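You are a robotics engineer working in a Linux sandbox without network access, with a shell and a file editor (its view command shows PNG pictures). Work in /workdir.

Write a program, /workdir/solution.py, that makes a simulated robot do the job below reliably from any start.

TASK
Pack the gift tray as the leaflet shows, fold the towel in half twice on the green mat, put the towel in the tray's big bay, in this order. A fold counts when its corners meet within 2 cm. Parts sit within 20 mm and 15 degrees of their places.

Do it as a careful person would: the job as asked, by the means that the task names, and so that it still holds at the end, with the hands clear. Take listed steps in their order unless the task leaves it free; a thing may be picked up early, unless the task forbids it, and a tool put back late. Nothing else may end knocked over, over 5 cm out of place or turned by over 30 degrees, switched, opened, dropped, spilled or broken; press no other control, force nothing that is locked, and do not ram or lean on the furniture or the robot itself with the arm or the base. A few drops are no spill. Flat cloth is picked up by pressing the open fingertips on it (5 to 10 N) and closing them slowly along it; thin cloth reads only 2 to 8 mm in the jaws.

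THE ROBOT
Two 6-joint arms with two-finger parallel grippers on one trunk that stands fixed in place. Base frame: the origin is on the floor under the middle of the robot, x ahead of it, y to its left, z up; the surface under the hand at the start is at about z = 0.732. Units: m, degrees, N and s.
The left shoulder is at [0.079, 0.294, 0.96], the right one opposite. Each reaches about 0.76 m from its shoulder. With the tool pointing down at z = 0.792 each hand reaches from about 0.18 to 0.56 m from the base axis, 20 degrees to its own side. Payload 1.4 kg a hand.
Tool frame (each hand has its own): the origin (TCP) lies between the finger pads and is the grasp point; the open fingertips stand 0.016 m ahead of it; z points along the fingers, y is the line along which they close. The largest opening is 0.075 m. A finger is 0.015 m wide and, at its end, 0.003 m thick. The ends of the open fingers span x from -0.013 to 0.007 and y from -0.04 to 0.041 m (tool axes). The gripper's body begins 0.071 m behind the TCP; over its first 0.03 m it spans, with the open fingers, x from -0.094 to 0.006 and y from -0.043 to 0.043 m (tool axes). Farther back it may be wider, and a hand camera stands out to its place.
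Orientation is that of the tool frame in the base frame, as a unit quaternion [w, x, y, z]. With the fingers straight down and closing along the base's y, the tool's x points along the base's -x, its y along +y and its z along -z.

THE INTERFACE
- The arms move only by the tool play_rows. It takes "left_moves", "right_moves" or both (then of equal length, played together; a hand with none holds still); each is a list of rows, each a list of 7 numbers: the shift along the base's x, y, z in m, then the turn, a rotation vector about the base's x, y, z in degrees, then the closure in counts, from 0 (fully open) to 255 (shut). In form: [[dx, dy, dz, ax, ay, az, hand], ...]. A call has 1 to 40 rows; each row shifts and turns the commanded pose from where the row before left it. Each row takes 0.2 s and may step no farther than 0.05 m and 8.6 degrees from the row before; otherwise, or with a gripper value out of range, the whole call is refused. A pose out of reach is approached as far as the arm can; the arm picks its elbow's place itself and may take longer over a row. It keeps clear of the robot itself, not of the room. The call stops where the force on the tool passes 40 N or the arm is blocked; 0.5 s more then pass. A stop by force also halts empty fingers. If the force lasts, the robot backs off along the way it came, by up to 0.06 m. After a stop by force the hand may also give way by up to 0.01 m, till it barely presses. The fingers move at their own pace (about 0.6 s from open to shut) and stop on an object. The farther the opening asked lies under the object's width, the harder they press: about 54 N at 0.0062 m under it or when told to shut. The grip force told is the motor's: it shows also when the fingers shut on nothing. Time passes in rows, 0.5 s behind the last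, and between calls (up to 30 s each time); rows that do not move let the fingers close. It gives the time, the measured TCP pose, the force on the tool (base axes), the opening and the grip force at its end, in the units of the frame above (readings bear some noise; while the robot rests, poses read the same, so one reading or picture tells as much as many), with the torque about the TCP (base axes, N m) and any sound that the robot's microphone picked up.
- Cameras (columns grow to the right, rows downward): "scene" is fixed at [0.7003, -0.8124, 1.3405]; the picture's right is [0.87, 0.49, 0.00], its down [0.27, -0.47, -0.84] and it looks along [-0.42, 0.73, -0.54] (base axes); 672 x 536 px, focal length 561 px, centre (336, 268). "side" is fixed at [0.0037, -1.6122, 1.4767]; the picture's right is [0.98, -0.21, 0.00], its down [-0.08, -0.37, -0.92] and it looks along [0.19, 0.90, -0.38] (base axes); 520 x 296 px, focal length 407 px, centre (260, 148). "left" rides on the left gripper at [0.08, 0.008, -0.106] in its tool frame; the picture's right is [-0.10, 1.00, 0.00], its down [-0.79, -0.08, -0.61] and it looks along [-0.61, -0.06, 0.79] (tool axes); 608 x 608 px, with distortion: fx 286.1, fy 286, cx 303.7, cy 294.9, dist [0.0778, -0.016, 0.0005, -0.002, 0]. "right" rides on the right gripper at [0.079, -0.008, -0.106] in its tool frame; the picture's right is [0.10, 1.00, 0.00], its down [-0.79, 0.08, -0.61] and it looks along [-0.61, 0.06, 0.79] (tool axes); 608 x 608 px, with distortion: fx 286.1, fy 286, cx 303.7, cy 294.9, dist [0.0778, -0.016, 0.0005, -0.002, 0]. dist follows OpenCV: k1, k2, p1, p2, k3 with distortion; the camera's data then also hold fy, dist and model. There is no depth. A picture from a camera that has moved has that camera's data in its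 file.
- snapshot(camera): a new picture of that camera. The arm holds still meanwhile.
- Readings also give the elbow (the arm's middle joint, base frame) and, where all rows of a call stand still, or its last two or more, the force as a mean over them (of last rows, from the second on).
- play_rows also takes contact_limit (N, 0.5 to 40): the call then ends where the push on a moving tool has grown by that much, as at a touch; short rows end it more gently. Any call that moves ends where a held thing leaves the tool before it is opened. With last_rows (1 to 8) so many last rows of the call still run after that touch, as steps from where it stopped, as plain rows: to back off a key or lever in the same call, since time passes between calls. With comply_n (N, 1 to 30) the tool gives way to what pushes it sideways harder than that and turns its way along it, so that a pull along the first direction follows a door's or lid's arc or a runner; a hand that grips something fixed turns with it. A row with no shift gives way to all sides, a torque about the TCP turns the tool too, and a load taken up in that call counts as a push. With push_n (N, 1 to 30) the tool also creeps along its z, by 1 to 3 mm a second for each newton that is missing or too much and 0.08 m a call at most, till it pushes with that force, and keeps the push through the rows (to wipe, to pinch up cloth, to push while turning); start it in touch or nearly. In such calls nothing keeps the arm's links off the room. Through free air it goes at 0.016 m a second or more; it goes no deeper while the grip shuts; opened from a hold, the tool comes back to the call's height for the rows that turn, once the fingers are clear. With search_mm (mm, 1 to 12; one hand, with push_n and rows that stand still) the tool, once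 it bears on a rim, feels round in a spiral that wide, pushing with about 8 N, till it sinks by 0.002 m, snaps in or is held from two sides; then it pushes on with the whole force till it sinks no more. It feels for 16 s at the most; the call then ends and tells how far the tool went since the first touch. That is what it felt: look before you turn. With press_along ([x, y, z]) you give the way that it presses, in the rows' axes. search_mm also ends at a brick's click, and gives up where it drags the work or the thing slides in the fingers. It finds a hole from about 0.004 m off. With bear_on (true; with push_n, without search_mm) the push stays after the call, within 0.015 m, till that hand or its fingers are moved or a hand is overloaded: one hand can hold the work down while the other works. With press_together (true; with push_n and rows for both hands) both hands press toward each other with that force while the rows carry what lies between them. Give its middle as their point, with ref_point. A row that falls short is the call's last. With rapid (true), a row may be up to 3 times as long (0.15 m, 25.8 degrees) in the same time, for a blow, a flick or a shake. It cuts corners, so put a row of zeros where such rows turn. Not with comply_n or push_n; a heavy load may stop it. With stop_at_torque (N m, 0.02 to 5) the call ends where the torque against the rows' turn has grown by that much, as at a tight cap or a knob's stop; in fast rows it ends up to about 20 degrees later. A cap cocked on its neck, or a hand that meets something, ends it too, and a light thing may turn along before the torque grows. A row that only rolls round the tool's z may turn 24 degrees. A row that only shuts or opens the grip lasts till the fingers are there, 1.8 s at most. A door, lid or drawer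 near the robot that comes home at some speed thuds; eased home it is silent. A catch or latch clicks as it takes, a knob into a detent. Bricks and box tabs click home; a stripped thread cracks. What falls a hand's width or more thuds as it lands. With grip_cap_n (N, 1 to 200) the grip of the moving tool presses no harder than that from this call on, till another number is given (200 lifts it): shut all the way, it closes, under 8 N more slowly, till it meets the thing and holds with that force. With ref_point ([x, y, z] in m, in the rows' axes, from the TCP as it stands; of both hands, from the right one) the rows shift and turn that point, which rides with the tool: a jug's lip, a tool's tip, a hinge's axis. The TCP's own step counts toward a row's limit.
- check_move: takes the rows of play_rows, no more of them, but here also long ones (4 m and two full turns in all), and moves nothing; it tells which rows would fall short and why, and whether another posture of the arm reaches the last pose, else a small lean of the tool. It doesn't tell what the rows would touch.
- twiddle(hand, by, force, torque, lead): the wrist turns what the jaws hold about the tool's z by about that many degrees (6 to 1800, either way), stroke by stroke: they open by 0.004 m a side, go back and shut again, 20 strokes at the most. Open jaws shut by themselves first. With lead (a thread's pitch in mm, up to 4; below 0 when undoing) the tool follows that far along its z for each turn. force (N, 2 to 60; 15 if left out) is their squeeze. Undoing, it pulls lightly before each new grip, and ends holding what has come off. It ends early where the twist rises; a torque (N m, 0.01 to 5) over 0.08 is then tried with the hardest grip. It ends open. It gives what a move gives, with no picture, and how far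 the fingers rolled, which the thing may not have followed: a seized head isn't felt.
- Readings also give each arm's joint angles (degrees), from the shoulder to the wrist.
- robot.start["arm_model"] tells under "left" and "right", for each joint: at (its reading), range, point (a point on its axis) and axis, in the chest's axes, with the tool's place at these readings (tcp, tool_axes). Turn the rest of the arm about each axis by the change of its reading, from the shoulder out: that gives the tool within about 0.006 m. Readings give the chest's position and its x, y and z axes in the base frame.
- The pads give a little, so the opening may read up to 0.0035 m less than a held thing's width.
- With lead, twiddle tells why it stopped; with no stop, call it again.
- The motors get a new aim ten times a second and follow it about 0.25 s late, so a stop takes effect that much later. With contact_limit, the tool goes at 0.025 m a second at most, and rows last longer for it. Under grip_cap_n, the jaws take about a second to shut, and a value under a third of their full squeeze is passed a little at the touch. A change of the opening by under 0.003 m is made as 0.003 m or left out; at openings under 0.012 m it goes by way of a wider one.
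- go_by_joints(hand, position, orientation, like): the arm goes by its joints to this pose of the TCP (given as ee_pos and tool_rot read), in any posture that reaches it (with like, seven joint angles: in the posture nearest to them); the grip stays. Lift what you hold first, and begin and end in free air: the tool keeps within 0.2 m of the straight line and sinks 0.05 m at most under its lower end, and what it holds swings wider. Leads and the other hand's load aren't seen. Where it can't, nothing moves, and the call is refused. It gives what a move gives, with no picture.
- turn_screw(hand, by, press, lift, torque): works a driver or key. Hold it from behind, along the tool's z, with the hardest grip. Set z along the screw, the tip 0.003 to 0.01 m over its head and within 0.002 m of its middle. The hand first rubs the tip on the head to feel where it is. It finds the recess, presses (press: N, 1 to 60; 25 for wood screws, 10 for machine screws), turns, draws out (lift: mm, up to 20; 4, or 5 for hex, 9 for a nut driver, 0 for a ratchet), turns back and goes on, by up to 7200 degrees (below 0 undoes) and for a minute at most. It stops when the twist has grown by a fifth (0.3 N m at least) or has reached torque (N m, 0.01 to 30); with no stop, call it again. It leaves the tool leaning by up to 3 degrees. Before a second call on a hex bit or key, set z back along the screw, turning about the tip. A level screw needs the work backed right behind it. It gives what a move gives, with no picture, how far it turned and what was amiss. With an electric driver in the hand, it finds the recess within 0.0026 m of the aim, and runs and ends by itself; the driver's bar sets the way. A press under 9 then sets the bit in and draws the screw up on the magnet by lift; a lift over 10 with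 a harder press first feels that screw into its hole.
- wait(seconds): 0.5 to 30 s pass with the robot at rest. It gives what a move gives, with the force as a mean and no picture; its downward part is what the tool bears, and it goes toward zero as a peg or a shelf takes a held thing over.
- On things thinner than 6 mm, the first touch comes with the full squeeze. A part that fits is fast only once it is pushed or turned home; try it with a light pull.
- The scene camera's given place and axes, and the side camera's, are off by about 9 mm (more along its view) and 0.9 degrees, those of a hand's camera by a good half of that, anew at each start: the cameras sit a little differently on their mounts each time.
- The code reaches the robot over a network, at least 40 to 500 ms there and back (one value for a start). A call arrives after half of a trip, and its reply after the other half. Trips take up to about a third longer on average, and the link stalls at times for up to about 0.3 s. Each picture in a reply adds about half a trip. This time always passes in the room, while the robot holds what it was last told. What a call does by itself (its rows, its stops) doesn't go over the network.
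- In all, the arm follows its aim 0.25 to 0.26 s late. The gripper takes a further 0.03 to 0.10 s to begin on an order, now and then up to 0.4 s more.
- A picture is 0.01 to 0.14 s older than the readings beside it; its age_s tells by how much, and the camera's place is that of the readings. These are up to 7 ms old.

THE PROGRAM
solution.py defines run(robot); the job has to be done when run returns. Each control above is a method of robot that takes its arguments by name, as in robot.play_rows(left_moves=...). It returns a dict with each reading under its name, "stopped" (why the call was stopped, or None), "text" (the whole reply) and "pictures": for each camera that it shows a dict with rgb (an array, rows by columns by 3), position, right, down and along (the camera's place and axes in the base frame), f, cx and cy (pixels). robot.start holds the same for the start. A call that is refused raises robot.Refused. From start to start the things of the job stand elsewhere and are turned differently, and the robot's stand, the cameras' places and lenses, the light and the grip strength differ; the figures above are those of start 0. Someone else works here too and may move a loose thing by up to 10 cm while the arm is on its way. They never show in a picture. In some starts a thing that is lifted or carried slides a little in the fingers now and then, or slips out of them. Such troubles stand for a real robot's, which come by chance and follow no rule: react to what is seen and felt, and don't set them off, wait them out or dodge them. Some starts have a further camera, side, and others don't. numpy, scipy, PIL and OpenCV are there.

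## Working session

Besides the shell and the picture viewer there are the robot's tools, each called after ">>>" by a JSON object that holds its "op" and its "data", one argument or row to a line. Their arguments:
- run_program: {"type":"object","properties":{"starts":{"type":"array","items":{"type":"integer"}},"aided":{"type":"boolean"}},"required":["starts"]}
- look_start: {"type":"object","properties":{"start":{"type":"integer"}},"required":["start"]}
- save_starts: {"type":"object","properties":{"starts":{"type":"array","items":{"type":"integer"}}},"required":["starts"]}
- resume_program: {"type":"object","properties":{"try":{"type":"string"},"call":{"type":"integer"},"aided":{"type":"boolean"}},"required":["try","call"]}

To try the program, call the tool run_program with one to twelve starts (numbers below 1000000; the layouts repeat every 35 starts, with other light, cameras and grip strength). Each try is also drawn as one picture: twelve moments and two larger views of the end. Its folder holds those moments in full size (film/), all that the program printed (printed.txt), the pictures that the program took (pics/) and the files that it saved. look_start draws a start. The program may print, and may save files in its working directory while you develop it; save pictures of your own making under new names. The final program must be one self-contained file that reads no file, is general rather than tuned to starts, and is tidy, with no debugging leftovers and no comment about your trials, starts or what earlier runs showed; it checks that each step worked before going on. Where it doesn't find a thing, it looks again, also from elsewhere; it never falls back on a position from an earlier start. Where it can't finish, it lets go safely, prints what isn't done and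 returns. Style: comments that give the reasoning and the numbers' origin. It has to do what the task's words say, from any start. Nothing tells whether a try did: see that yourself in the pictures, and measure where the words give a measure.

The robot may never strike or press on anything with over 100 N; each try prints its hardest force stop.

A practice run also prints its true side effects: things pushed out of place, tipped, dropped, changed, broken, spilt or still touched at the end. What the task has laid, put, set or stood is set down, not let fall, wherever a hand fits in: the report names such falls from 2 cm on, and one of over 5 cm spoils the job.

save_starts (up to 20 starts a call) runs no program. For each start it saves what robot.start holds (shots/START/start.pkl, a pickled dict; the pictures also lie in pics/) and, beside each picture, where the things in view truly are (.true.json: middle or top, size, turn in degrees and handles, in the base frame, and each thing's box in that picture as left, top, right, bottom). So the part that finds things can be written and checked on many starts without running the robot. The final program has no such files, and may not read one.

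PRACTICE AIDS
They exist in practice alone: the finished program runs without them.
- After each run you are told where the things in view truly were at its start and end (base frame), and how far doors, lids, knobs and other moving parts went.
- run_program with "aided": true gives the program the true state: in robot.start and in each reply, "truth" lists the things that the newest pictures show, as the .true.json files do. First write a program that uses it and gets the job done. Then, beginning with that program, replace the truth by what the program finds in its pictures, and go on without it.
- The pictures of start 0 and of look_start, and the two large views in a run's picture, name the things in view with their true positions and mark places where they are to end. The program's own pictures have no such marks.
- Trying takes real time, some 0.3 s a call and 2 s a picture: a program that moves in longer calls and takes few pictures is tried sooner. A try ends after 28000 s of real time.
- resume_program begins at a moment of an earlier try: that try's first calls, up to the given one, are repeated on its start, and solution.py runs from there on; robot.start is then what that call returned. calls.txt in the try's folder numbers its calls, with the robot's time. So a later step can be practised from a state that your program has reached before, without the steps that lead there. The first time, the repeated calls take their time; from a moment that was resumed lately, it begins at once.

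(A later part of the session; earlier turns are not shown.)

View /workdir/runs/047_start1068/film.png

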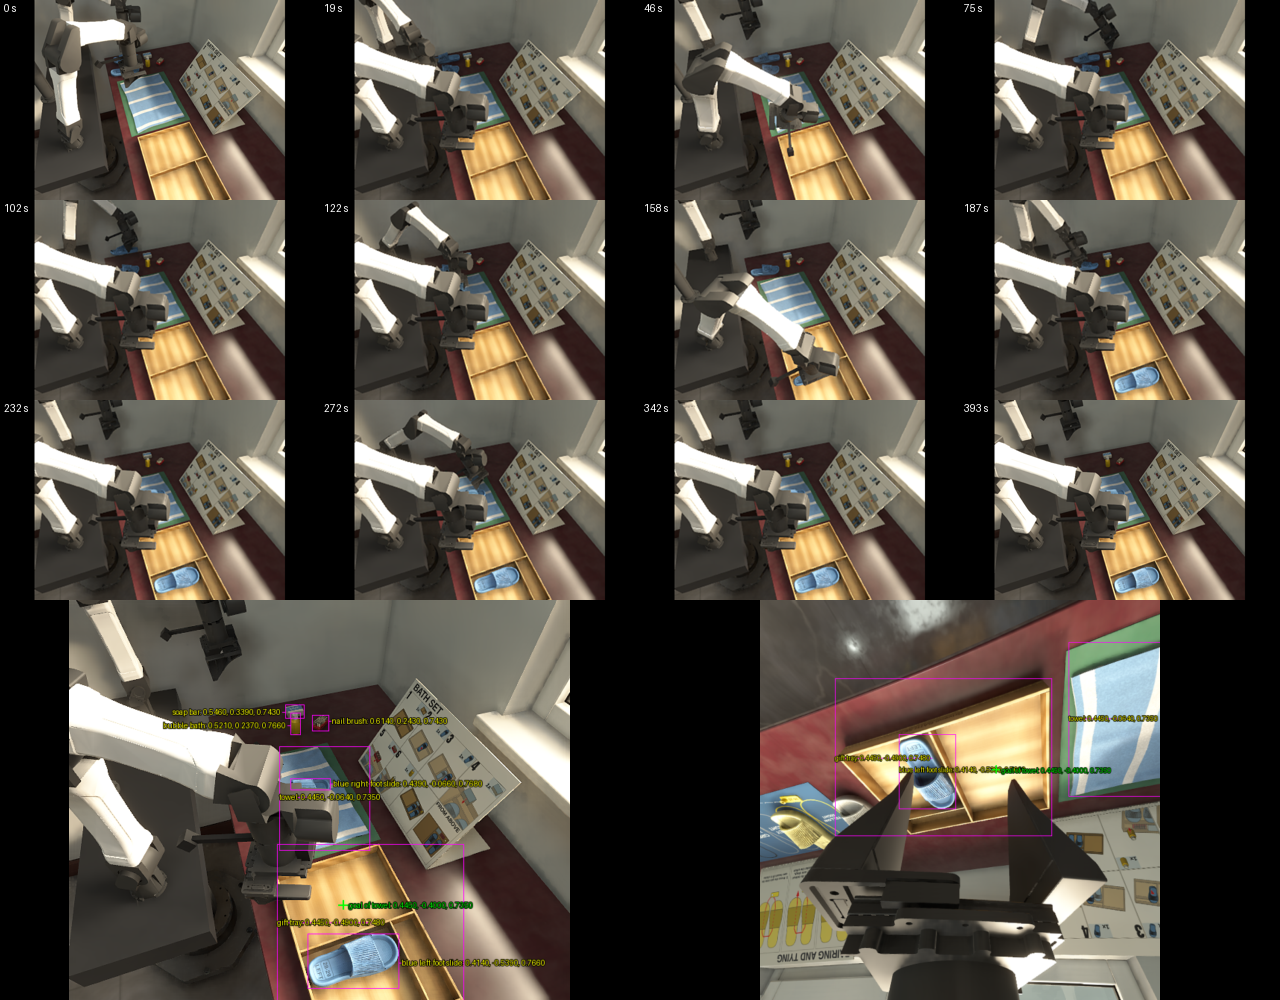

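```bash
cd /workdir; cat src/j_pack.py
```

```text
# ---------------------------------------------------------------------------------------------
# Packing the parts
# ---------------------------------------------------------------------------------------------

FOAM_SQUEEZED = 0.54      # the full grip squeezes a foam slide to this share of its width


class Slip(Exception):
    """The part has left the jaws."""


class Move:
    """One part taken up and set down by one hand, with a look before every step."""

    def __init__(self, scene, part, plan):
        self.scene, self.arms, self.part, self.plan, self.hand = scene, scene.arms, part, plan, plan.hand
        self.hold, self.width = part.grips[part.holds[plan.grip]], part.width(part.holds[plan.grip])
        self.squeezed = self.width * (FOAM_SQUEEZED if part.soft else 1.0)
        self.held = inverse(self.hold)          # the part's pose in the tool frame
        self.goal = inverse(self.arms.calibration.tray) @ plan.goal      # it moves with the tray

    def approach(self):
        """Bring the open jaws around the part, if it still lies as planned; tells whether they are."""
        arms, scene, hand, part = self.arms, self.scene, self.hand, self.part
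        planned, grip = part.pose, part.grips[self.plan.grip]
        heights = (max(HOVER, SAFE_Z - (planned @ grip)[2, 3]), HOVER)
        tool = next(tool for tool in (arms.above(hand, planned @ grip, h) for h in heights) if tool is not None)
        scene.go(hand, arms.reach(hand, [tool])[0], self.plan.opening)
        for height in (HOVER / 2, 0.0):
            if not scene.recheck(part, scene.look(hand)) or not part.is_near(planned, 0.008, 6):
                return False
            tool = arms.above(hand, part.pose @ grip, height)
            if tool is None:
                return False
            if not arms.arrive(hand, tool):      # the fingers have landed on something
                self.give_up_grip()
                return False
        return True

    def close(self):
        """Shut the jaws; tells whether they hold the part."""
        arms, hand, part = self.arms, self.hand, self.part
        # The jaws centre the part and turn it square; the rest of the hand's miss stays.
        miss = inverse(arms.tool(hand)) @ part.pose @ part.grips[self.plan.grip]
        self.held = shifted(self.held, miss[:3, 3] * (1, 0, 1))
        if not part.soft:
            arms.grip([hand], self.width - 0.002, rows=3)      # slowly, so as not to knock it
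        for _ in range(3):
            if not arms.grip([hand], 0.0, rows=2):
                break
        if -0.008 < arms.opening[hand] - self.squeezed < 0.015:
            return True
        arms.grip([hand], self.plan.opening, rows=3)
        self.give_up_grip()
        return False

    def give_up_grip(self):
        """Have the part looked at afresh, and prefer other pinches from now on."""
        if self.part.pose is not None:
            self.part.lose()
        self.part.grip_costs.reshape(-1, TILTS)[self.plan.grip // TILTS] += 3

    def check(self, result=None):
        """Pass on the result of a move, unless the jaws have shut on nothing."""
        if self.arms.opening[self.hand] < self.squeezed / 2:
            raise Slip()
        return result

    def has_slid(self):
        """See how the part sits in the jaws. Under 5 mm and 7 degrees, the eyes are as likely to err."""
        squeeze = self.arms.opening[self.hand] / self.width if self.part.soft else 1.0
        seen = self.scene.in_jaws(self.part, self.held, squeeze, self.scene.look(self.hand))
        distance, angle = gap(inverse(self.held), inverse(seen))
        if distance < 0.005 and angle < 7:
            self.held = shifted(self.held, 0.3 * carry(seen - self.held, self.part.middle))
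            return False
        self.held, self.hold = seen, inverse(seen)
        return True

    def find_way(self, to_towel):
        """A path for the lifted part to above its goal, or else to the next best one; None if none."""
        hand, tray, planner = self.hand, self.arms.calibration.tray, Planner(self.scene, self.part)
        start = shifted(self.arms.tool(hand), -CARRY_LIFTS[0] * UP)
        choices = [((tray @ self.goal)[None], 0.0), planner.relays([self.goal[:3, :3]])]
        if self.scene.in_tray(tray @ self.goal):
            choices = choices[1:] if to_towel else [choices[0], planner.places(), choices[1]]
        for (goals, costs), spare in itertools.product(choices, (0.0, 0.005)):
            goals = goals + spare * (pose(UP) - np.eye(4))       # the fingertips may now reach lower
            costs = costs + planner.strain(hand, goals, self.hold[None], room=0.5)[:, 0]
            way = planner.way(hand, start, self.hold, self.width, goals, costs)
            if way:
                self.goal = inverse(tray) @ goals[way[0]]
                return way[1]
        return None

    def carry(self, to_towel):
        """Take the lifted part over, on a new way whenever it has slid; tells whether it got there."""
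        arms, hand = self.arms, self.hand
        for _ in range(4):
            path = self.find_way(to_towel)
            if path is None:
                return False
            stopped = (self.check(arms.move({hand: [arms.calibration.true_tool(hand, path[0])]}, pace=0.3))
                       or self.check(arms.follow({hand: path}, pace=0.5)))
            if not (self.has_slid() or stopped):
                break
        return not stopped

    def lower(self):
        """Set the part down on its goal; tells whether it got all the way down."""
        arms, hand, tray = self.arms, self.hand, self.arms.calibration.tray
        goal, in_tray = tray @ self.goal @ inverse(self.held), self.scene.in_tray(tray @ self.goal)
        for height in (arms.tool(hand)[2, 3] - goal[2, 3], 0.008, 0.0):
            tool = arms.above(hand, goal, height)
            if tool is None:
                return False
            if not self.check(arms.arrive(hand, tool, strokes=2)):
                return height < 0.01 and not in_tray      # on the towel there is nothing else to meet
        if in_tray and self.part.nudge:
            self.check(arms.arrive(hand, shifted(goal, self.part.nudge * tray[:3, 1]), strokes=2))
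        return True

    def deliver(self):
        """Lift, carry and lower the part. What will not go into the tray is taken to the towel."""
        for misses in range(4):
            self.check(self.arms.rise(self.hand, CARRY_LIFTS[0], pace=0.25))
            self.has_slid()
            if not self.carry(to_towel=misses > 1):
                return False
            if self.lower():
                return True
        return False

    def put_down(self):
        """With no way to go, lower the part onto whatever is under it."""
        load = np.vstack([carry(self.held, self.part.surface), hand_points(round(self.width + RELEASE_SPARE, 3))])
        headroom = self.scene.space(without=self.part).headroom(carry(self.arms.tool(self.hand), load), 0.0)
        self.arms.rise(self.hand, -headroom, pace=0.2)

    def release(self, delivered):
        """Let go, and see whether the part stays as it was set down."""
        arms, scene, hand, part = self.arms, self.scene, self.hand, self.part
        if not delivered:
            self.put_down()
        position, axes = (arms.tool(hand) @ self.held)[:3, 3], (arms.calibration.tray @ self.goal)[:3, :3]
        expected = part.pose = scene.rested(part, pose(position, axes))
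        arms.grip([hand], min(self.width + RELEASE_SPARE + 0.002, OPEN), rows=2)
        arms.rise(hand, HOVER)
        view = scene.look(hand)
        if delivered:
            scene.recheck(part, view)
        if part.pose is not None:
            if not (delivered and part.is_near(expected, 0.009, 8)):
                part.lose()
            elif scene.in_tray(part.pose):
                scene.inspect(part, view)

    def run(self):
        try:
            if not (self.approach() and self.close()):
                return
        except Trouble:
            return self.give_up_grip()
        try:
            try:
                delivered = self.deliver()
            except Trouble:
                delivered = False
            self.release(delivered)
        except Slip:
            self.part.pose = self.arms.tool(self.hand) @ self.held
            self.part.lose()


def tug(scene, part, hand, tool, shift):
    """Move a part along the table with the shut fingertips: pressed on foam, or else from behind."""
    arms, planned = scene.arms, part.pose
    scene.go(hand, arms.reach(hand, [arms.above(hand, tool, HOVER)])[0], 0.0)
    if scene.recheck(part, scene.look(hand)) and part.is_near(planned, 0.008, 6):
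        tool = shifted(tool, (part.pose - planned)[:3, 3])
        stops = (arms.above(hand, tool, height) for height in (0.03, 0.002))
        if all(stop is not None and arms.arrive(hand, stop) for stop in stops):
            press = dict(push_n=4, press_along=[0, 0, -1]) if part.soft else {}
            arms.grip([hand], 0.0, rows=5, **press)
            arms.move({hand: [shifted(arms.tool(hand), shift)]}, pace=0.12, **press)
            part.pose = shifted(part.pose, shift)
        part.lose()


def clear_around(scene, part):
    """Move the nearest loose neighbour that can be taken onto the towel; tells whether one was."""
    loose = [other for other in scene.others(part) if not scene.is_packed(other)]
    for other in sorted(loose, key=lambda other: gap(other.pose, part.pose)[0]):
        planner = Planner(scene, other)
        plan = gap(other.pose, part.pose)[0] < 0.2 and planner.plan_either(*planner.relays())
        if plan:
            Move(scene, other, plan).run()
            return True
    return False


def pack(scene, part):
    """Bring one part to its place, in as many moves as that takes."""
    for _ in range(12):
        for lost in scene.parts:
            if lost.pose is None:
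                scene.search(lost)
        if scene.is_packed(part):
            return
        planner = Planner(scene, part)
        plan = planner.next_move()
        way = None if plan else planner.tug()
        if plan:
            Move(scene, part, plan).run()
        elif way:
            tug(scene, part, *way)
        elif not clear_around(scene, part):
            raise Trouble(f"no hand can take the {part.name}")
    raise Trouble(f"the {part.name} did not get to its place")
```

```bash
cd /workdir; ls runs/047_start1068/pics/*.png | xargs -n1 basename | tr '\n' ' '; python3 - <<'E'
import glob, cv2, numpy as np, os
fs=sorted(glob.glob('runs/047_start1068/pics/*.png'))
fs=[f for f in fs if int(os.path.basename(f)[:3])>=97][:20]
ims=[]
for f in fs:
    im=cv2.resize(cv2.imread(f),(304,304)); cv2.putText(im,os.path.basename(f),(4,16),0,0.5,(0,255,255),1); ims.append(im)
while len(ims)%5: ims.append(np.zeros_like(ims[0]))
cv2.imwrite('pics/m.png',np.vstack([np.hstack(ims[i:i+5]) for i in range(0,len(ims),5)]))
E
cat src/h_scene.py
```

```text
000_left.png 000_right.png 000_scene.png 000_side.png 005_left.png 007_left.png 010_left.png 012_left.png 015_left.png 017_left.png 020_left.png 022_left.png 026_right.png 029_right.png 031_right.png 034_right.png 036_right.png 039_right.png 041_right.png 046_left.png 048_left.png 051_left.png 056_left.png 063_left.png 068_left.png 078_left.png 082_right.png 085_right.png 089_right.png 093_right.png 097_right.png 101_right.png 107_right.png 109_right.png 113_left.png 115_left.png 119_left.png 123_left.png 127_left.png 135_left.png 138_right.png 142_right.png 146_right.png 150_left.png 153_left.png 156_left.png 158_left.png 160_left.png 163_left.png 165_left.png 167_left.png 170_left.png 175_right.png 179_left.png 181_left.png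 184_right.png 188_left.png 190_left.png 192_left.png 196_right.png 198_right.png 200_right.png 204_left.png 207_left.png 210_left.png 215_right.png 218_left.png 222_right.png 

# ---------------------------------------------------------------------------------------------
# Keeping track of the parts
# ---------------------------------------------------------------------------------------------

Match = collections.namedtuple("Match", "score pose quality seen")
# How far (m, degrees) a part may plausibly be from where it is expected, along and about x, y, z.
STANDING = (0.02, 0.02, 0, 0, 0, 20)
LEANING = (0.02, 0.02, 0.01, 15, 15, 20)
IN_JAWS = (0.008, 0.001, 0.008, 1.5, 8, 1.5)      # in tool axes: it slides and turns between the pads
GOOD_MATCH = 0.2         # mean evidence under a silhouette: about 0.3 to 1 on the part, under 0 beside it
SAFE_Z = 0.835           # with the TCP this high, the fingertips clear the tallest part
SIGHT_LINE = rot_y(-15)[:, 2]       # in tool axes: from the camera, well clear of the fingertips


class Scene:
    """Where things are, and how to look at them."""

    def __init__(self, arms):
        self.arms = arms
        self.parts = make_parts()
        self.surroundings, self.stripes = [], []

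    def fixtures(self):
        calibration = self.arms.calibration
        solids = [carry(calibration.tray, corners) for corners in TRAY_SOLIDS]
        solids.append(carry(calibration.mat, box_corners((*-MAT_HALF, -0.002), (*MAT_HALF, 0))))
        solids.append(carry(calibration.mat, box_corners((*-TOWEL_HALF, 0), (*TOWEL_HALF, TOWEL_Z - MAT_Z))))
        return solids

    def others(self, part):
        return [other for other in self.parts if other is not part and other.pose is not None]

    def space(self, without=None):
        parts = [corners for part in self.others(without) for corners in part.solids()]
        return Space(self.fixtures() + parts + self.surroundings + ROBOT_SOLIDS)

    def backdrop(self, without=None):
        """What the cameras see around a part, from back to front."""
        calibration = self.arms.calibration
        solids = [Solid(carry(calibration.mat, TABLE_CLOUD), "table")]
        solids += [Solid(carry(calibration.mat, MAT_CLOUD), "mat", "cloth")]
        solids += [Solid(points, "mat", "cloth", "stripe") for points in self.stripes]
        solids += [Solid(carry(calibration.tray, cloud), "wood") for cloud in TRAY_CLOUDS]
        solids += [Solid(corners) for corners in self.surroundings[::2]]     # leaflet, neighbours: any colour
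        for part in self.others(without):
            solids += [Solid(corners, colour) for corners, (colour, _) in zip(part.solids(), part.pieces)]
        return solids

    def in_tray(self, frame):
        return (np.abs(carry(inverse(self.arms.calibration.tray), frame[:3, 3])[:2]) < TRAY_HALF).all()

    def is_packed(self, part):
        """Within 13 mm and 10 degrees of its place: the task's 20 and 15, less the eyes' error."""
        place = self.arms.calibration.tray @ flat_pose(*part.place, 0, part.turns[0])
        return (part.pose is not None and part.is_near(place, 0.013, 10)
                and abs(part.pose[2, 3] - TRAY_FLOOR_Z) < 0.006)

    def rested(self, part, frame):
        """This pose, lowered or raised till the part stands on what is under its middle."""
        on_mat = np.abs(carry(inverse(self.arms.calibration.mat) @ frame, part.middle)[:2])
        ground = (TRAY_FLOOR_Z if self.in_tray(frame) else TOWEL_Z if (on_mat < TOWEL_HALF).all()
                  else MAT_Z if (on_mat < MAT_HALF).all() else TABLE_Z)
        return shifted(frame, (ground - carry(frame, part.corners)[:, 2].min()) * UP)

    # ---- Taking pictures

    def go(self, hand, joints, opening=OPEN):
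        """Take one hand to these joint angles, the other having got out of its way."""
        space = self.space()
        for other in HANDS:
            if other != hand:
                self.arms.travel(other, PARKED[other], space)
        self.arms.travel(hand, joints, space, opening)

    def look(self, hand):
        """A picture. It refines the calibration and, unless too close, shows whether the tray has been moved."""
        view = self.arms.picture(hand)
        if self.mat_seems_moved(view) or self.tray_seems_moved(view):
            # A picture is older than its readings, so the arm may still have been swinging in it.
            self.arms.rest()
            view = self.arms.picture(hand)
            if self.tray_seems_moved(view):
                self.follow_tray(view)
        self.arms.calibration.refine([view], (3, 2, 1, 1))
        return view

    def mat_seems_moved(self, view):
        """Whether the mat's outline is off by twice the 3 mm that the calibration may leave."""
        misses = np.abs(self.arms.calibration.misses(view, view.fixture_edges())[0])
        return len(misses) > 20 and np.median(misses) / view.focus[0] * (view.camera[2, 3] - MAT_Z) > 0.006

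    def tray_seems_moved(self, view):
        place = self.arms.calibration.place(Calibration.TRAY)
        return view.camera[2, 3] > TRAY_TOP_Z + 0.12 and tray_misfit(view, place) > 0.15

    def follow_tray(self, view):
        """Find the tray anew, if this view leaves no doubt where it is; what is in it goes along."""
        calibration = self.arms.calibration
        before, packed = calibration.tray, [part for part in self.others(None) if self.in_tray(part.pose)]
        trial = copy.deepcopy(calibration)
        trial.reset(Calibration.TRAY, rough_tray([view]), np.diag([20, 20, 4]) ** 2)
        trial.refine([view], COARSE_TO_FINE)
        settled = np.diag(trial.covariance)[Calibration.TRAY].max() < 10 ** 2      # one edge alone leaves it at 20 mm
        if settled and tray_misfit(view, trial.place(Calibration.TRAY)) < 0.05 and gap(before, trial.tray)[0] < 0.12:
            calibration.state, calibration.covariance = trial.state, trial.covariance
            for part in packed:
                part.pose = calibration.tray @ inverse(before) @ part.pose

    def look_at(self, target, distance=0.24, unlike=None, steep=False):
        """A picture of a point from well above it; if asked, from straight above or unlike a given view."""
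        arms, space, options = self.arms, self.space(), []
        for hand, heading, tilt, extra in itertools.product(HANDS, range(0, 360, 20), (-15, 0, 15, 30), (0, 0.08)):
            axes = tool_axes(heading, tilt)
            ray = axes @ SIGHT_LINE
            tool = pose(target - (distance + extra) * ray - axes @ nominal_mount(hand)[:3, 3], axes)
            joints = arms.calibration.rough_joints(hand, tool)
            if joint_room(joints) > 4 and tool[2, 3] > SAFE_Z:
                cost = 20 / joint_room(joints) + (joints[5] / 70) ** 2 + ((tilt - 5) / 25) ** 2
                cost += np.abs(joints - arms.joints[hand]).max() / 100 + 40 * extra
                cost += 10 * steep * np.linalg.norm(ray[:2])
                if unlike is not None:
                    cost -= 8 * min(np.linalg.norm(ray - unit(target - unlike.camera[:3, 3])), 0.8)
                options.append((cost, hand, joints, target - np.linspace(0.1, distance)[:, None] * ray))
        for _, hand, joints, sight in sorted(options, key=lambda option: option[0]):
            if (space.headroom(sight, 0.0) > 0 and arms.headroom(hand, joints, space, 0.015, OPEN) > 0.015
                    and arms.route(hand, joints, space, OPEN) is not None):
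                self.go(hand, joints)
                return self.look(hand)
        return None

    # ---- Finding parts in them

    def match(self, part, frame, views, solids, spreads=STANDING, axes=np.eye(3)):
        """The pose near this one that fits the views best, and how well it does."""
        for _ in range(3):
            screens = [facing_screen(view, part, frame, solids) for view in views]
            before, (frame, score) = frame, polish(part, frame, screens, axes, spreads)
            if part.round:      # a turn about its own axis cannot be seen
                frame = frame @ flat_pose(0, 0, 0, -yaw_of(inverse(before) @ frame))
            if gap(before, frame)[0] < 0.008:
                break
        areas = np.array([screen.areas(part, frame) for screen in screens]) + 1e-9
        return Match(score, frame, score / areas[:, 0].sum(), (areas[:, 0] / areas[:, 1]).max())

    def in_jaws(self, part, held, squeeze, view):
        """The pose in the tool frame of a part that was held like this, squeezed to this share."""
        squeezed, solids = view.tool @ np.diag([1, squeeze, 1, 1]) @ held, self.backdrop(part)
        match, sunk = (self.match(part, shifted(squeezed, -depth * UP), [view], solids, IN_JAWS, view.tool[:3, :3])
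                       for depth in (0.0, 0.016))
        # Having slid far down is the less likely, so it has to fit better by a fifth.
        screen, depth = facing_screen(view, part, squeezed, solids), carry(squeezed - sunk.pose, part.middle)[2]
        if depth > 0.012 and screen.score(part, sunk.pose) > 1.2 * abs(screen.score(part, match.pose)):
            match = sunk
        elif match.quality < 0.45:      # too little of it shows to tell
            return held
        return inverse(view.tool) @ match.pose @ np.linalg.inv(squeezed) @ view.tool @ held

    def match_anyhow(self, part, views, spot, solids, attitudes):
        """The best match near a spot, with the part turned in any way about the vertical."""
        matches = []
        for attitude, first in itertools.product(attitudes, (0, 180)):      # heel and toe look much alike
            turns = [rot_z(first + yaw) @ attitude for yaw in range(0, 180, 10)]
            frames = [self.rested(part, pose(spot - turn @ part.middle, turn)) for turn in turns]
            best = sweep(part, views, frames, solids)
            matches.append(self.match(part, self.rested(part, best), views, solids))
        # Fallen over is the less likely, so it has to fit better by a twentieth.
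        return max(matches, key=lambda match: match.score * (1.05 if match.pose[2, 2] > 0.9 else 1))

    def find(self, part, views, around, reach, attitudes=(np.eye(3),)):
        """The best match within reach of a point; None if there is no good one."""
        solids, matches = self.backdrop(part), []
        middle = np.r_[around[:2], TABLE_Z + part.middle[2]]
        for spot in likely_spots(part, views, middle, reach, solids)[:3]:
            near = [view for view in sorted(views, key=lambda view: -view.shows(spot))[:4] if view.shows(spot)]
            if near:
                matches.append(self.match_anyhow(part, near, spot, solids, attitudes))
        matches = [match for match in matches if match.quality > GOOD_MATCH and match.seen > 0.4]
        return max(matches, key=lambda match: match.quality, default=None)

    def examine(self, part, spot, view):
        """Add a view of a spot from another side; tells whether the part is there, however it lies."""
        views = [view, self.look_at(spot, unlike=view) or view]
        flat = self.find(part, views, spot, 0.04, [np.eye(3)] + part.topples)
        if flat:
            part.pose = self.flat_or_leaning(part, flat, views)
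        return bool(flat)

    def flat_or_leaning(self, part, flat, views):
        """Two views tell whether a part that matches lying flat does so, or leans on something."""
        leaning = self.match(part, flat.pose, views, self.backdrop(part), LEANING)
        raised = carry(leaning.pose, part.middle)[2] - carry(flat.pose, part.middle)[2]
        return leaning.pose if raised > 0.004 and leaning.score > 1.03 * flat.score else flat.pose

    def inspect(self, part, view):
        """Add a view from another side to see how a part has come to rest."""
        views = [view, self.look_at(carry(part.pose, part.middle), unlike=view) or view]
        part.pose = self.flat_or_leaning(part, self.match(part, part.pose, views, self.backdrop(part)), views)

    def search(self, part):
        """Look for a part in more and more places, beginning where it was last."""
        calibration = self.arms.calibration
        for hand in HANDS:      # nothing low may move while it is not known where the part is
            if self.arms.tool(hand)[2, 3] < SAFE_Z - 0.01:
                self.arms.rise(hand, SAFE_Z - self.arms.tool(hand)[2, 3])
        spots = [carry(calibration.mat, (x, y, 0.015))
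                 for y in (0.41, 0.27, 0.08, -0.12, -0.33, -0.52) for x in (-0.08, 0.08, 0.24 if y > 0.2 else 0)]
        if part.hint is not None:
            spots.sort(key=lambda spot: np.linalg.norm(spot - part.hint))
            spots.insert(0, np.r_[part.hint[:2], spots[0][2]])
        for spot in spots:
            view = self.look_at(spot, 0.28)
            match = view and self.find(part, [view], spot, 0.16, [np.eye(3)] + part.topples)
            spot = match and carry(match.pose, part.middle)
            if match and self.examine(part, spot, view if view.shows(spot) > 3.5 else self.look_at(spot) or view):
                if part.hint is not None and np.linalg.norm(carry(part.pose, part.middle) - part.hint) < 0.01:
                    part.false_alarms += 1
                return
        raise Trouble(f"the {part.name} was not found")

    def recheck(self, part, view):
        """Update a part from a close view. Tells whether it and its neighbours are still there."""
        match = self.match(part, part.pose, [view], self.backdrop(part))
        if match.quality < GOOD_MATCH or gap(part.pose, match.pose)[0] > 0.015:
            part.lose()
            return False
        part.pose = match.pose
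        for other in self.others(part):
            middle = carry(other.pose, other.middle)
            if other.false_alarms < 2 and view.shows(middle) > 3 and gap(other.pose, part.pose)[0] < 0.2:
                match = self.match(other, other.pose, [view], self.backdrop(other))
                if match.seen > 0.6 and (match.quality < GOOD_MATCH or gap(other.pose, match.pose)[0] > 0.015):
                    other.lose()
                    return False
        return True

    def tell_slides_apart(self, views):
        """Read LEFT and RIGHT on the heels, from nearer if need be, and name the slides by that."""
        slides, lead = self.parts[:2], 0.0
        for attempt in range(3):
            for slide, sign in zip(slides, (1, -1)):
                heel = carry(slide.pose, WORD_MIDDLE)
                if attempt:
                    views = [self.look_at(heel, 0.2, views[-1] if attempt > 1 else None) or views[-1]]
                # A word that is there correlates by 0.45 to 0.9, anything else by 0.33 at most.
                scores = [read_heel(view, slide.pose) for view in views if view.shows(heel)]
                lead += sum(sign * (left - right) for left, right in scores if max(left, right) > 0.45)
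            if abs(lead) > 0.4:
                break
        if abs(lead) < 0.2:
            raise Trouble("the left slide cannot be told from the right one")
        if lead < 0:
            slides[0].pose, slides[1].pose = slides[1].pose, slides[0].pose

    def explore(self):
        """Calibrate, and find everything. The parts are expected to the left of the mat."""
        views = survey(self.arms)
        calibration = self.arms.calibration
        self.surroundings = find_surroundings(views, calibration)
        self.stripes = find_stripes(views, calibration)
        for part in sorted(self.parts, key=lambda part: -part.radius):      # large ones hide small ones
            match = self.find(part, views, carry(calibration.mat, (0.08, 0.28, 0)), 0.28)
            if match and match.quality > 0.55:
                part.pose = match.pose
            else:
                part.hint = match and carry(match.pose, part.middle)
                self.search(part)
        self.tell_slides_apart(views)
```

View /workdir/pics/m.png

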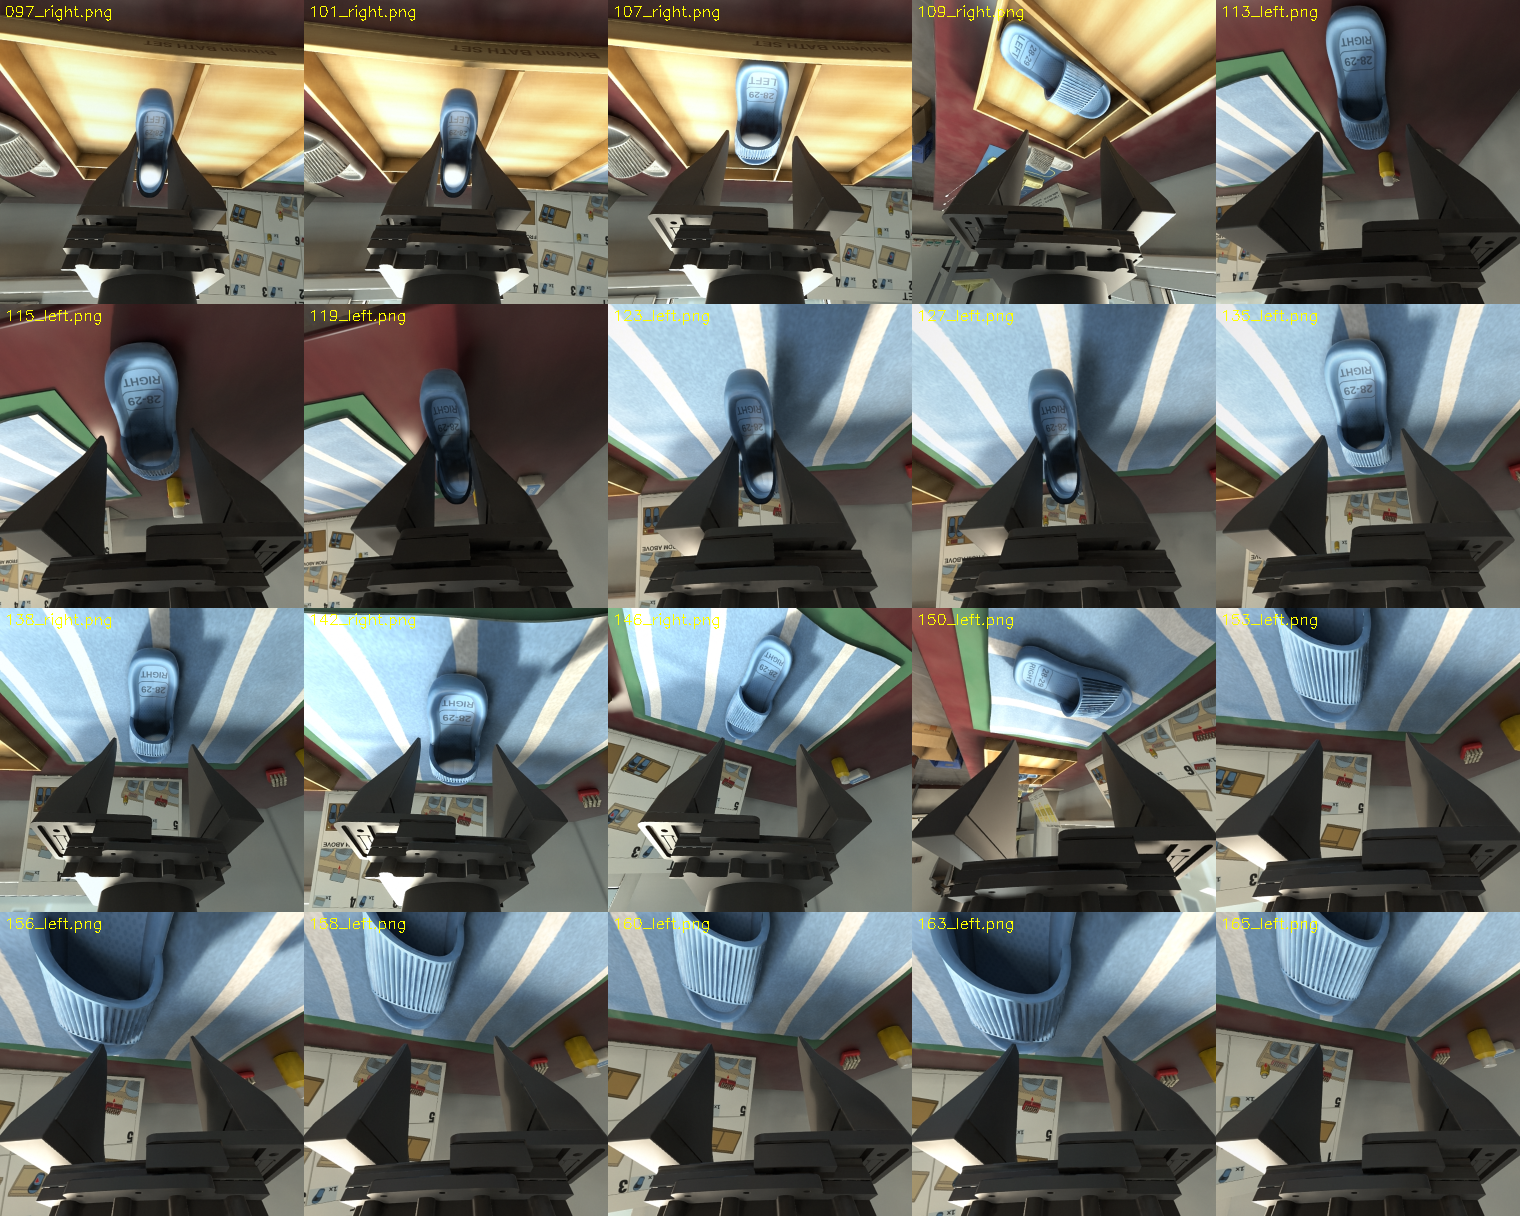

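```bash
cd /workdir; cat src/g_sight.py
```

```text
# ---------------------------------------------------------------------------------------------
# Finding the parts in pictures
# ---------------------------------------------------------------------------------------------

# Each material's colour after white balance, as (red - green, green - blue) in shares of the
# brightness: a line from its purest to its most washed-out look, and how far off it may be.
COLOURS = {"table": ((0.33, -0.012), (0.015, 0.012), 0), "mat": ((-0.13, 0.09), (-0.06, 0.045), 0),
           "cloth": ((-0.078, -0.073), (-0.05, -0.045), 0), "stripe": ((-0.05, -0.045), (0.003, 0.01), 0),
           "wood": ((0.17, 0.17), (0.06, 0.10), 0), "grey": ((0.0, 0.005), (0.02, 0.035), 0),
           "foam": ((-0.12, -0.13), (-0.088, -0.086), 0.09),
           "soap": ((0.03, 0.058), (-0.015, -0.005), 0.04), "label": ((-0.09, -0.083), (0.005, 0.02), 0.06),
           "red": ((0.60, -0.01), (0.38, -0.015), 0.16), "bristles": ((0.45, 0.0), (0.025, 0.057), 0.04),
           "yellow": ((0.10, 0.35), (0.075, 0.24), 0.09), "cap": ((0.012, 0.032), (0.005, 0.018), 0.04)}
COLOUR_STEP = 0.015      # a colour nearer to one material by this much counts fully for it

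# Large things are drawn from many points, as some of these may lie behind the camera.
TABLE_CLOUD = box_surface((-0.2, -0.8, -0.02), (0.49, 0.493, TABLE_Z - MAT_Z), 0.03)
MAT_CLOUD = box_surface((*-MAT_HALF, -0.002), (*MAT_HALF, 0.001), 0.02)
TRAY_CLOUDS = [box_surface(corners.min(0), corners.max(0), 0.02) for corners in TRAY_SOLIDS]


def colour_distance(hues, name):
    a, b = np.array(COLOURS[name][:2], np.float32)
    along = np.clip((hues - a) @ (b - a) / ((b - a) @ (b - a)), 0, 1)
    return np.linalg.norm(hues - a - along[..., None] * (b - a), axis=-1)


class Solid:
    """A convex body that shows some of the materials; with none given, it may show anything."""

    def __init__(self, points, *materials):
        self.points, self.materials = points, materials
        self.faces = spatial.ConvexHull(points).equations

    def may_hide(self, eye, points):
        """It cannot if it is flat, or if one of its faces has the eye and the points outside."""
        core = points.mean(0) + 0.8 * (points - points.mean(0))      # their place is not exact
        heights = np.vstack([eye, core]) @ self.faces[:, :3].T + self.faces[:, 3]
        return self.points[:, 2].max() > TOWEL_Z + 0.002 and not (heights > -0.003).all(0).any()


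class Screen:
    """A view cast onto a plane through the scene: there, straight edges are straight again."""

    def __init__(self, view, frame, half, cell):
        self.grid = Grid(-np.ones(2) * half, np.ones(2) * half + cell / 2, cell)
        self.camera, self.to_plane = view.camera[:3, 3], inverse(frame)
        self.eye = carry(self.to_plane, self.camera)
        pixels = view.project(self.grid.points @ frame[:3, :2].T + frame[:3, 3])
        self.hues = -np.diff(sample(view.shares, pixels), axis=-1)
        self.steps = sample(view.steps, pixels)
        self.clear = sample(np.float32(view.clear & ~view.cream), pixels) > 0.9

    def blank(self):
        return np.zeros(self.grid.shape, np.uint8)

    def paint(self, image, points, value):
        local = carry(self.to_plane, points) - self.eye
        local = local[local[:, 2] < -0.01]
        if len(local) > 2:
            flat = self.eye[:2] - local[:, :2] * self.eye[2] / local[:, 2:]
            fill_hull(image, (flat - self.grid.low)[:, ::-1] / self.grid.cell, value)

    def weigh(self, part, solids, frame=None):
        """Per colour of the part, how far each cell speaks for it (+1) or for its background (-1).

        The solids are listed from back to front. Cells where one may hide the part count nothing.
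        """
        behind, hidden = self.blank(), self.blank()
        for k, solid in enumerate(solids):
            hides = (not solid.materials if frame is None
                     else solid.may_hide(self.camera, carry(frame, part.surface)))
            self.paint(hidden if hides else behind, solid.points, k + 1)
        kinds = [("grey",)] + [solid.materials or ("grey",) for solid in solids]
        background = np.ones(self.grid.shape, np.float32)
        for name in {name for k in np.unique(behind) for name in kinds[k]}:
            cells = np.array([name in kind for kind in kinds])[behind]
            background[cells] = np.minimum(background[cells], colour_distance(self.hues[cells], name))
        self.clear &= hidden == 0
        # A colour that is neither's, as of a side lit by its surroundings, counts hardly at all.
        lowest = np.interp(background, (0.025, 0.05), (-1, -0.1))
        # Lit from above, foam has the towel's blue. There a slide is told by its outline: a step in
        # brightness of 2.5 % a pixel counts as much as a strip of its colour 7.5 mm wide.
        alike = np.array([part.soft and "cloth" in kind for kind in kinds])[behind] & (self.hues[..., 1] < -0.03)
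        lowest[alike] = -0.25
        self.edges = self.clear * alike * (np.minimum(self.steps / 0.025, 1) - 0.5) * 0.015 / self.grid.cell
        self.evidence = []
        for name in part.colours:
            lead = np.minimum(background, COLOURS[name][2]) - colour_distance(self.hues, name)
            self.evidence.append(np.float32(self.clear * np.clip(lead / COLOUR_STEP, lowest, 1)))
        return self

    def masks(self, part, frame):
        """The cells that each colour of the part would cover."""
        labels = self.blank()
        pieces = sorted(zip(part.solids(frame), part.pieces),
                        key=lambda piece: -np.linalg.norm(piece[0].mean(0) - self.camera))
        for corners, (colour, _) in pieces:
            self.paint(labels, corners, part.colours.index(colour) + 1)
        return [labels == k + 1 for k in range(len(part.colours))]

    def score(self, part, frame):
        """The evidence under the part's silhouette, as an area."""
        masks = self.masks(part, frame)
        total = sum(evidence[mask].sum() for evidence, mask in zip(self.evidence, masks))
        if part.soft:
            total += self.edges[cv2.morphologyEx(np.uint8(masks[0]), cv2.MORPH_GRADIENT, disc(1)) > 0].sum() / 2
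        return total * self.grid.cell ** 2

    def areas(self, part, frame):
        """The area of the part's silhouette that is in sight, and its whole area."""
        covered = np.any(self.masks(part, frame), axis=0)
        return np.array([(covered & self.clear).sum(), covered.sum()]) * self.grid.cell ** 2


def facing_screen(view, part, frame, solids):
    middle = carry(frame, part.middle)
    towards = unit(view.camera[:3, 3] - middle)
    across = unit(np.cross(view.camera[:3, 1], towards))
    return Screen(view, pose(middle, np.c_[across, np.cross(towards, across), towards]),
                  1.2 * part.radius + 0.02, part.radius / 90).weigh(part, solids, frame)


def polish(part, frame, screens, axes, spreads):
    """The pose with the most evidence near this one, found by ever smaller steps.

    `spreads` tell how far the part may plausibly have shifted along (m) and turned about (degrees)
    each of the axes, which pass through its middle; 0 where it cannot have. Returns the pose and
    its score.
    """
    middle = carry(frame, part.middle)
    spreads = np.array(spreads, float)
    free = np.flatnonzero(spreads)
    units = np.r_[np.ones(3), np.ones(3) * math.degrees(1 / part.radius)]

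    def moved(change):
        turn = rotation(axes @ change[3:])
        return pose(middle + axes @ change[:3] - turn @ middle, turn) @ frame

    @functools.lru_cache(maxsize=None)
    def merit(change):
        # Straying by a spread costs as much as missing a strip of 0.5 mm along the part.
        strain = np.sum((np.array(change)[free] / spreads[free]) ** 2) * 0.001 * part.radius
        return sum(screen.score(part, moved(np.array(change))) for screen in screens) - strain

    singles = [sign * np.eye(6)[k] * units for k in free for sign in (1, -1)]
    pairs = [a + b for a, b in itertools.combinations(singles, 2) if not a @ b]
    best = np.zeros(6)
    for size in (0.004, 0.002, 0.001, 0.0005):
        for _ in range(12):
            before = best
            for steps in (singles, pairs):
                for step in steps if best is before else []:
                    best = max(best, np.round(best + size * step, 6), key=lambda change: merit(tuple(change)))
            if best is before:
                break
    return moved(best), merit(tuple(best))


def likely_spots(part, views, middle, reach, solids):
    """Where around `middle`, and at its height, the views agree on the part's colours; best first."""
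    screens = [Screen(view, pose(middle), reach, 0.005).weigh(part, solids) for view in views]
    evidence = sum(np.max(screen.evidence, axis=0) for screen in screens)
    evidence = cv2.GaussianBlur(evidence, (0, 0), part.radius / 4 / 0.005)
    peaks = (evidence == cv2.dilate(evidence, disc(int(part.radius / 0.005)))) & (evidence > 0.1)
    spots = screens[0].grid.points[peaks][np.argsort(-evidence[peaks])]
    return [middle + np.r_[spot, 0] for spot in spots]


def sweep(part, views, frames, solids):
    """Shift each of some poses, which share their middle, to its best place nearby.

    On a level screen a shift of the part just shifts its silhouette, so one correlation tries all
    shifts. Returns the best of them.
    """
    cell = part.radius / 25
    steps = int((0.015 + part.radius / 3) / cell)
    level = pose(carry(frames[0], part.middle))
    half = (int((part.radius + 0.04) / cell) + steps) * cell
    screens = [Screen(view, level, half, cell).weigh(part, solids, frames[0]) for view in views]
    results = []
    for frame in frames:
        scores = sum(cv2.matchTemplate(evidence, mask[steps:-steps, steps:-steps].astype(np.float32), cv2.TM_CCORR)
                     * screen.eye[2] / np.linalg.norm(screen.eye)      # a slanted view is drawn out
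                     for screen in screens for evidence, mask in zip(screen.evidence, screen.masks(part, frame)))
        best = np.unravel_index(scores.argmax(), scores.shape)
        results.append((shifted(frame, np.r_[(np.array(best) - steps) * cell, 0]), scores[best]))
    return max(results, key=lambda result: result[1])[0]


# The words on the slides' heels as strokes (mm, to the right and up from the word's middle).
WORDS = {"left slide": [[(-13, 3.6), (-13, -3.4), (-8, -3.4)],
                        [(-1, 3.4), (-6, 3.4), (-6, -3.4), (-0.7, -3.4)], [(-6, 0), (-1.3, 0)],
                        [(6.5, 3.4), (1.8, 3.4), (1.8, -3.6)], [(1.8, -0.2), (6.3, -0.2)],
                        [(8, 3.4), (14.2, 3.4)], [(11.2, 3.4), (11.2, -3.6)]],
         "right slide": [[(-13.6, -3), (-13.6, 2.7), (-10.8, 2.7), (-9.7, 1.3), (-10.8, -0.2), (-13.6, -0.2)],
                         [(-11.3, -0.2), (-9.5, -3)], [(-7.2, 3), (-7.2, -3)],
                         [(0, 1.7), (-2, 2.8), (-4, 2), (-4.7, 0), (-4, -2.2), (-2, -2.8), (0.2, -2),
                          (0.2, -0.3), (-2, -0.3)],
                         [(2.7, 3), (2.7, -3)], [(7, 3), (7, -3)], [(2.7, 0), (7, 0)],
                         [(9, 2.7), (14, 2.7)], [(11.4, 2.7), (11.4, -3)]]}
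WORD_MIDDLE = np.array([-0.073, 0.0, 0.016])      # in the slide's frame


def read_heel(view, frame):
    """How well the heel of a slide in this pose correlates with each of the two words."""
    def fine_detail(image):
        return cv2.GaussianBlur(image, (0, 0), 1.5) - cv2.GaussianBlur(image, (0, 0), 6)

    down, right = np.mgrid[-44:44, -80:80] * 0.00025       # 4 cells to the mm, 6 mm to spare
    pixels = view.project(carry(frame, WORD_MIDDLE - np.dstack([down, right, 0 * down])))
    heel = fine_detail(np.log(sample(view.brightness, pixels) + 1))
    scores = []
    for strokes in WORDS.values():
        word = np.ones(heel.shape, np.float32)
        cv2.polylines(word, [np.int32(np.multiply(stroke, (4, -4)) + (80.5, 44.5)) for stroke in strokes], False, 0, 5)
        scores.append(cv2.matchTemplate(heel, fine_detail(word)[24:-24, 24:-24], cv2.TM_CCOEFF_NORMED).max())
    return np.array(scores)
```

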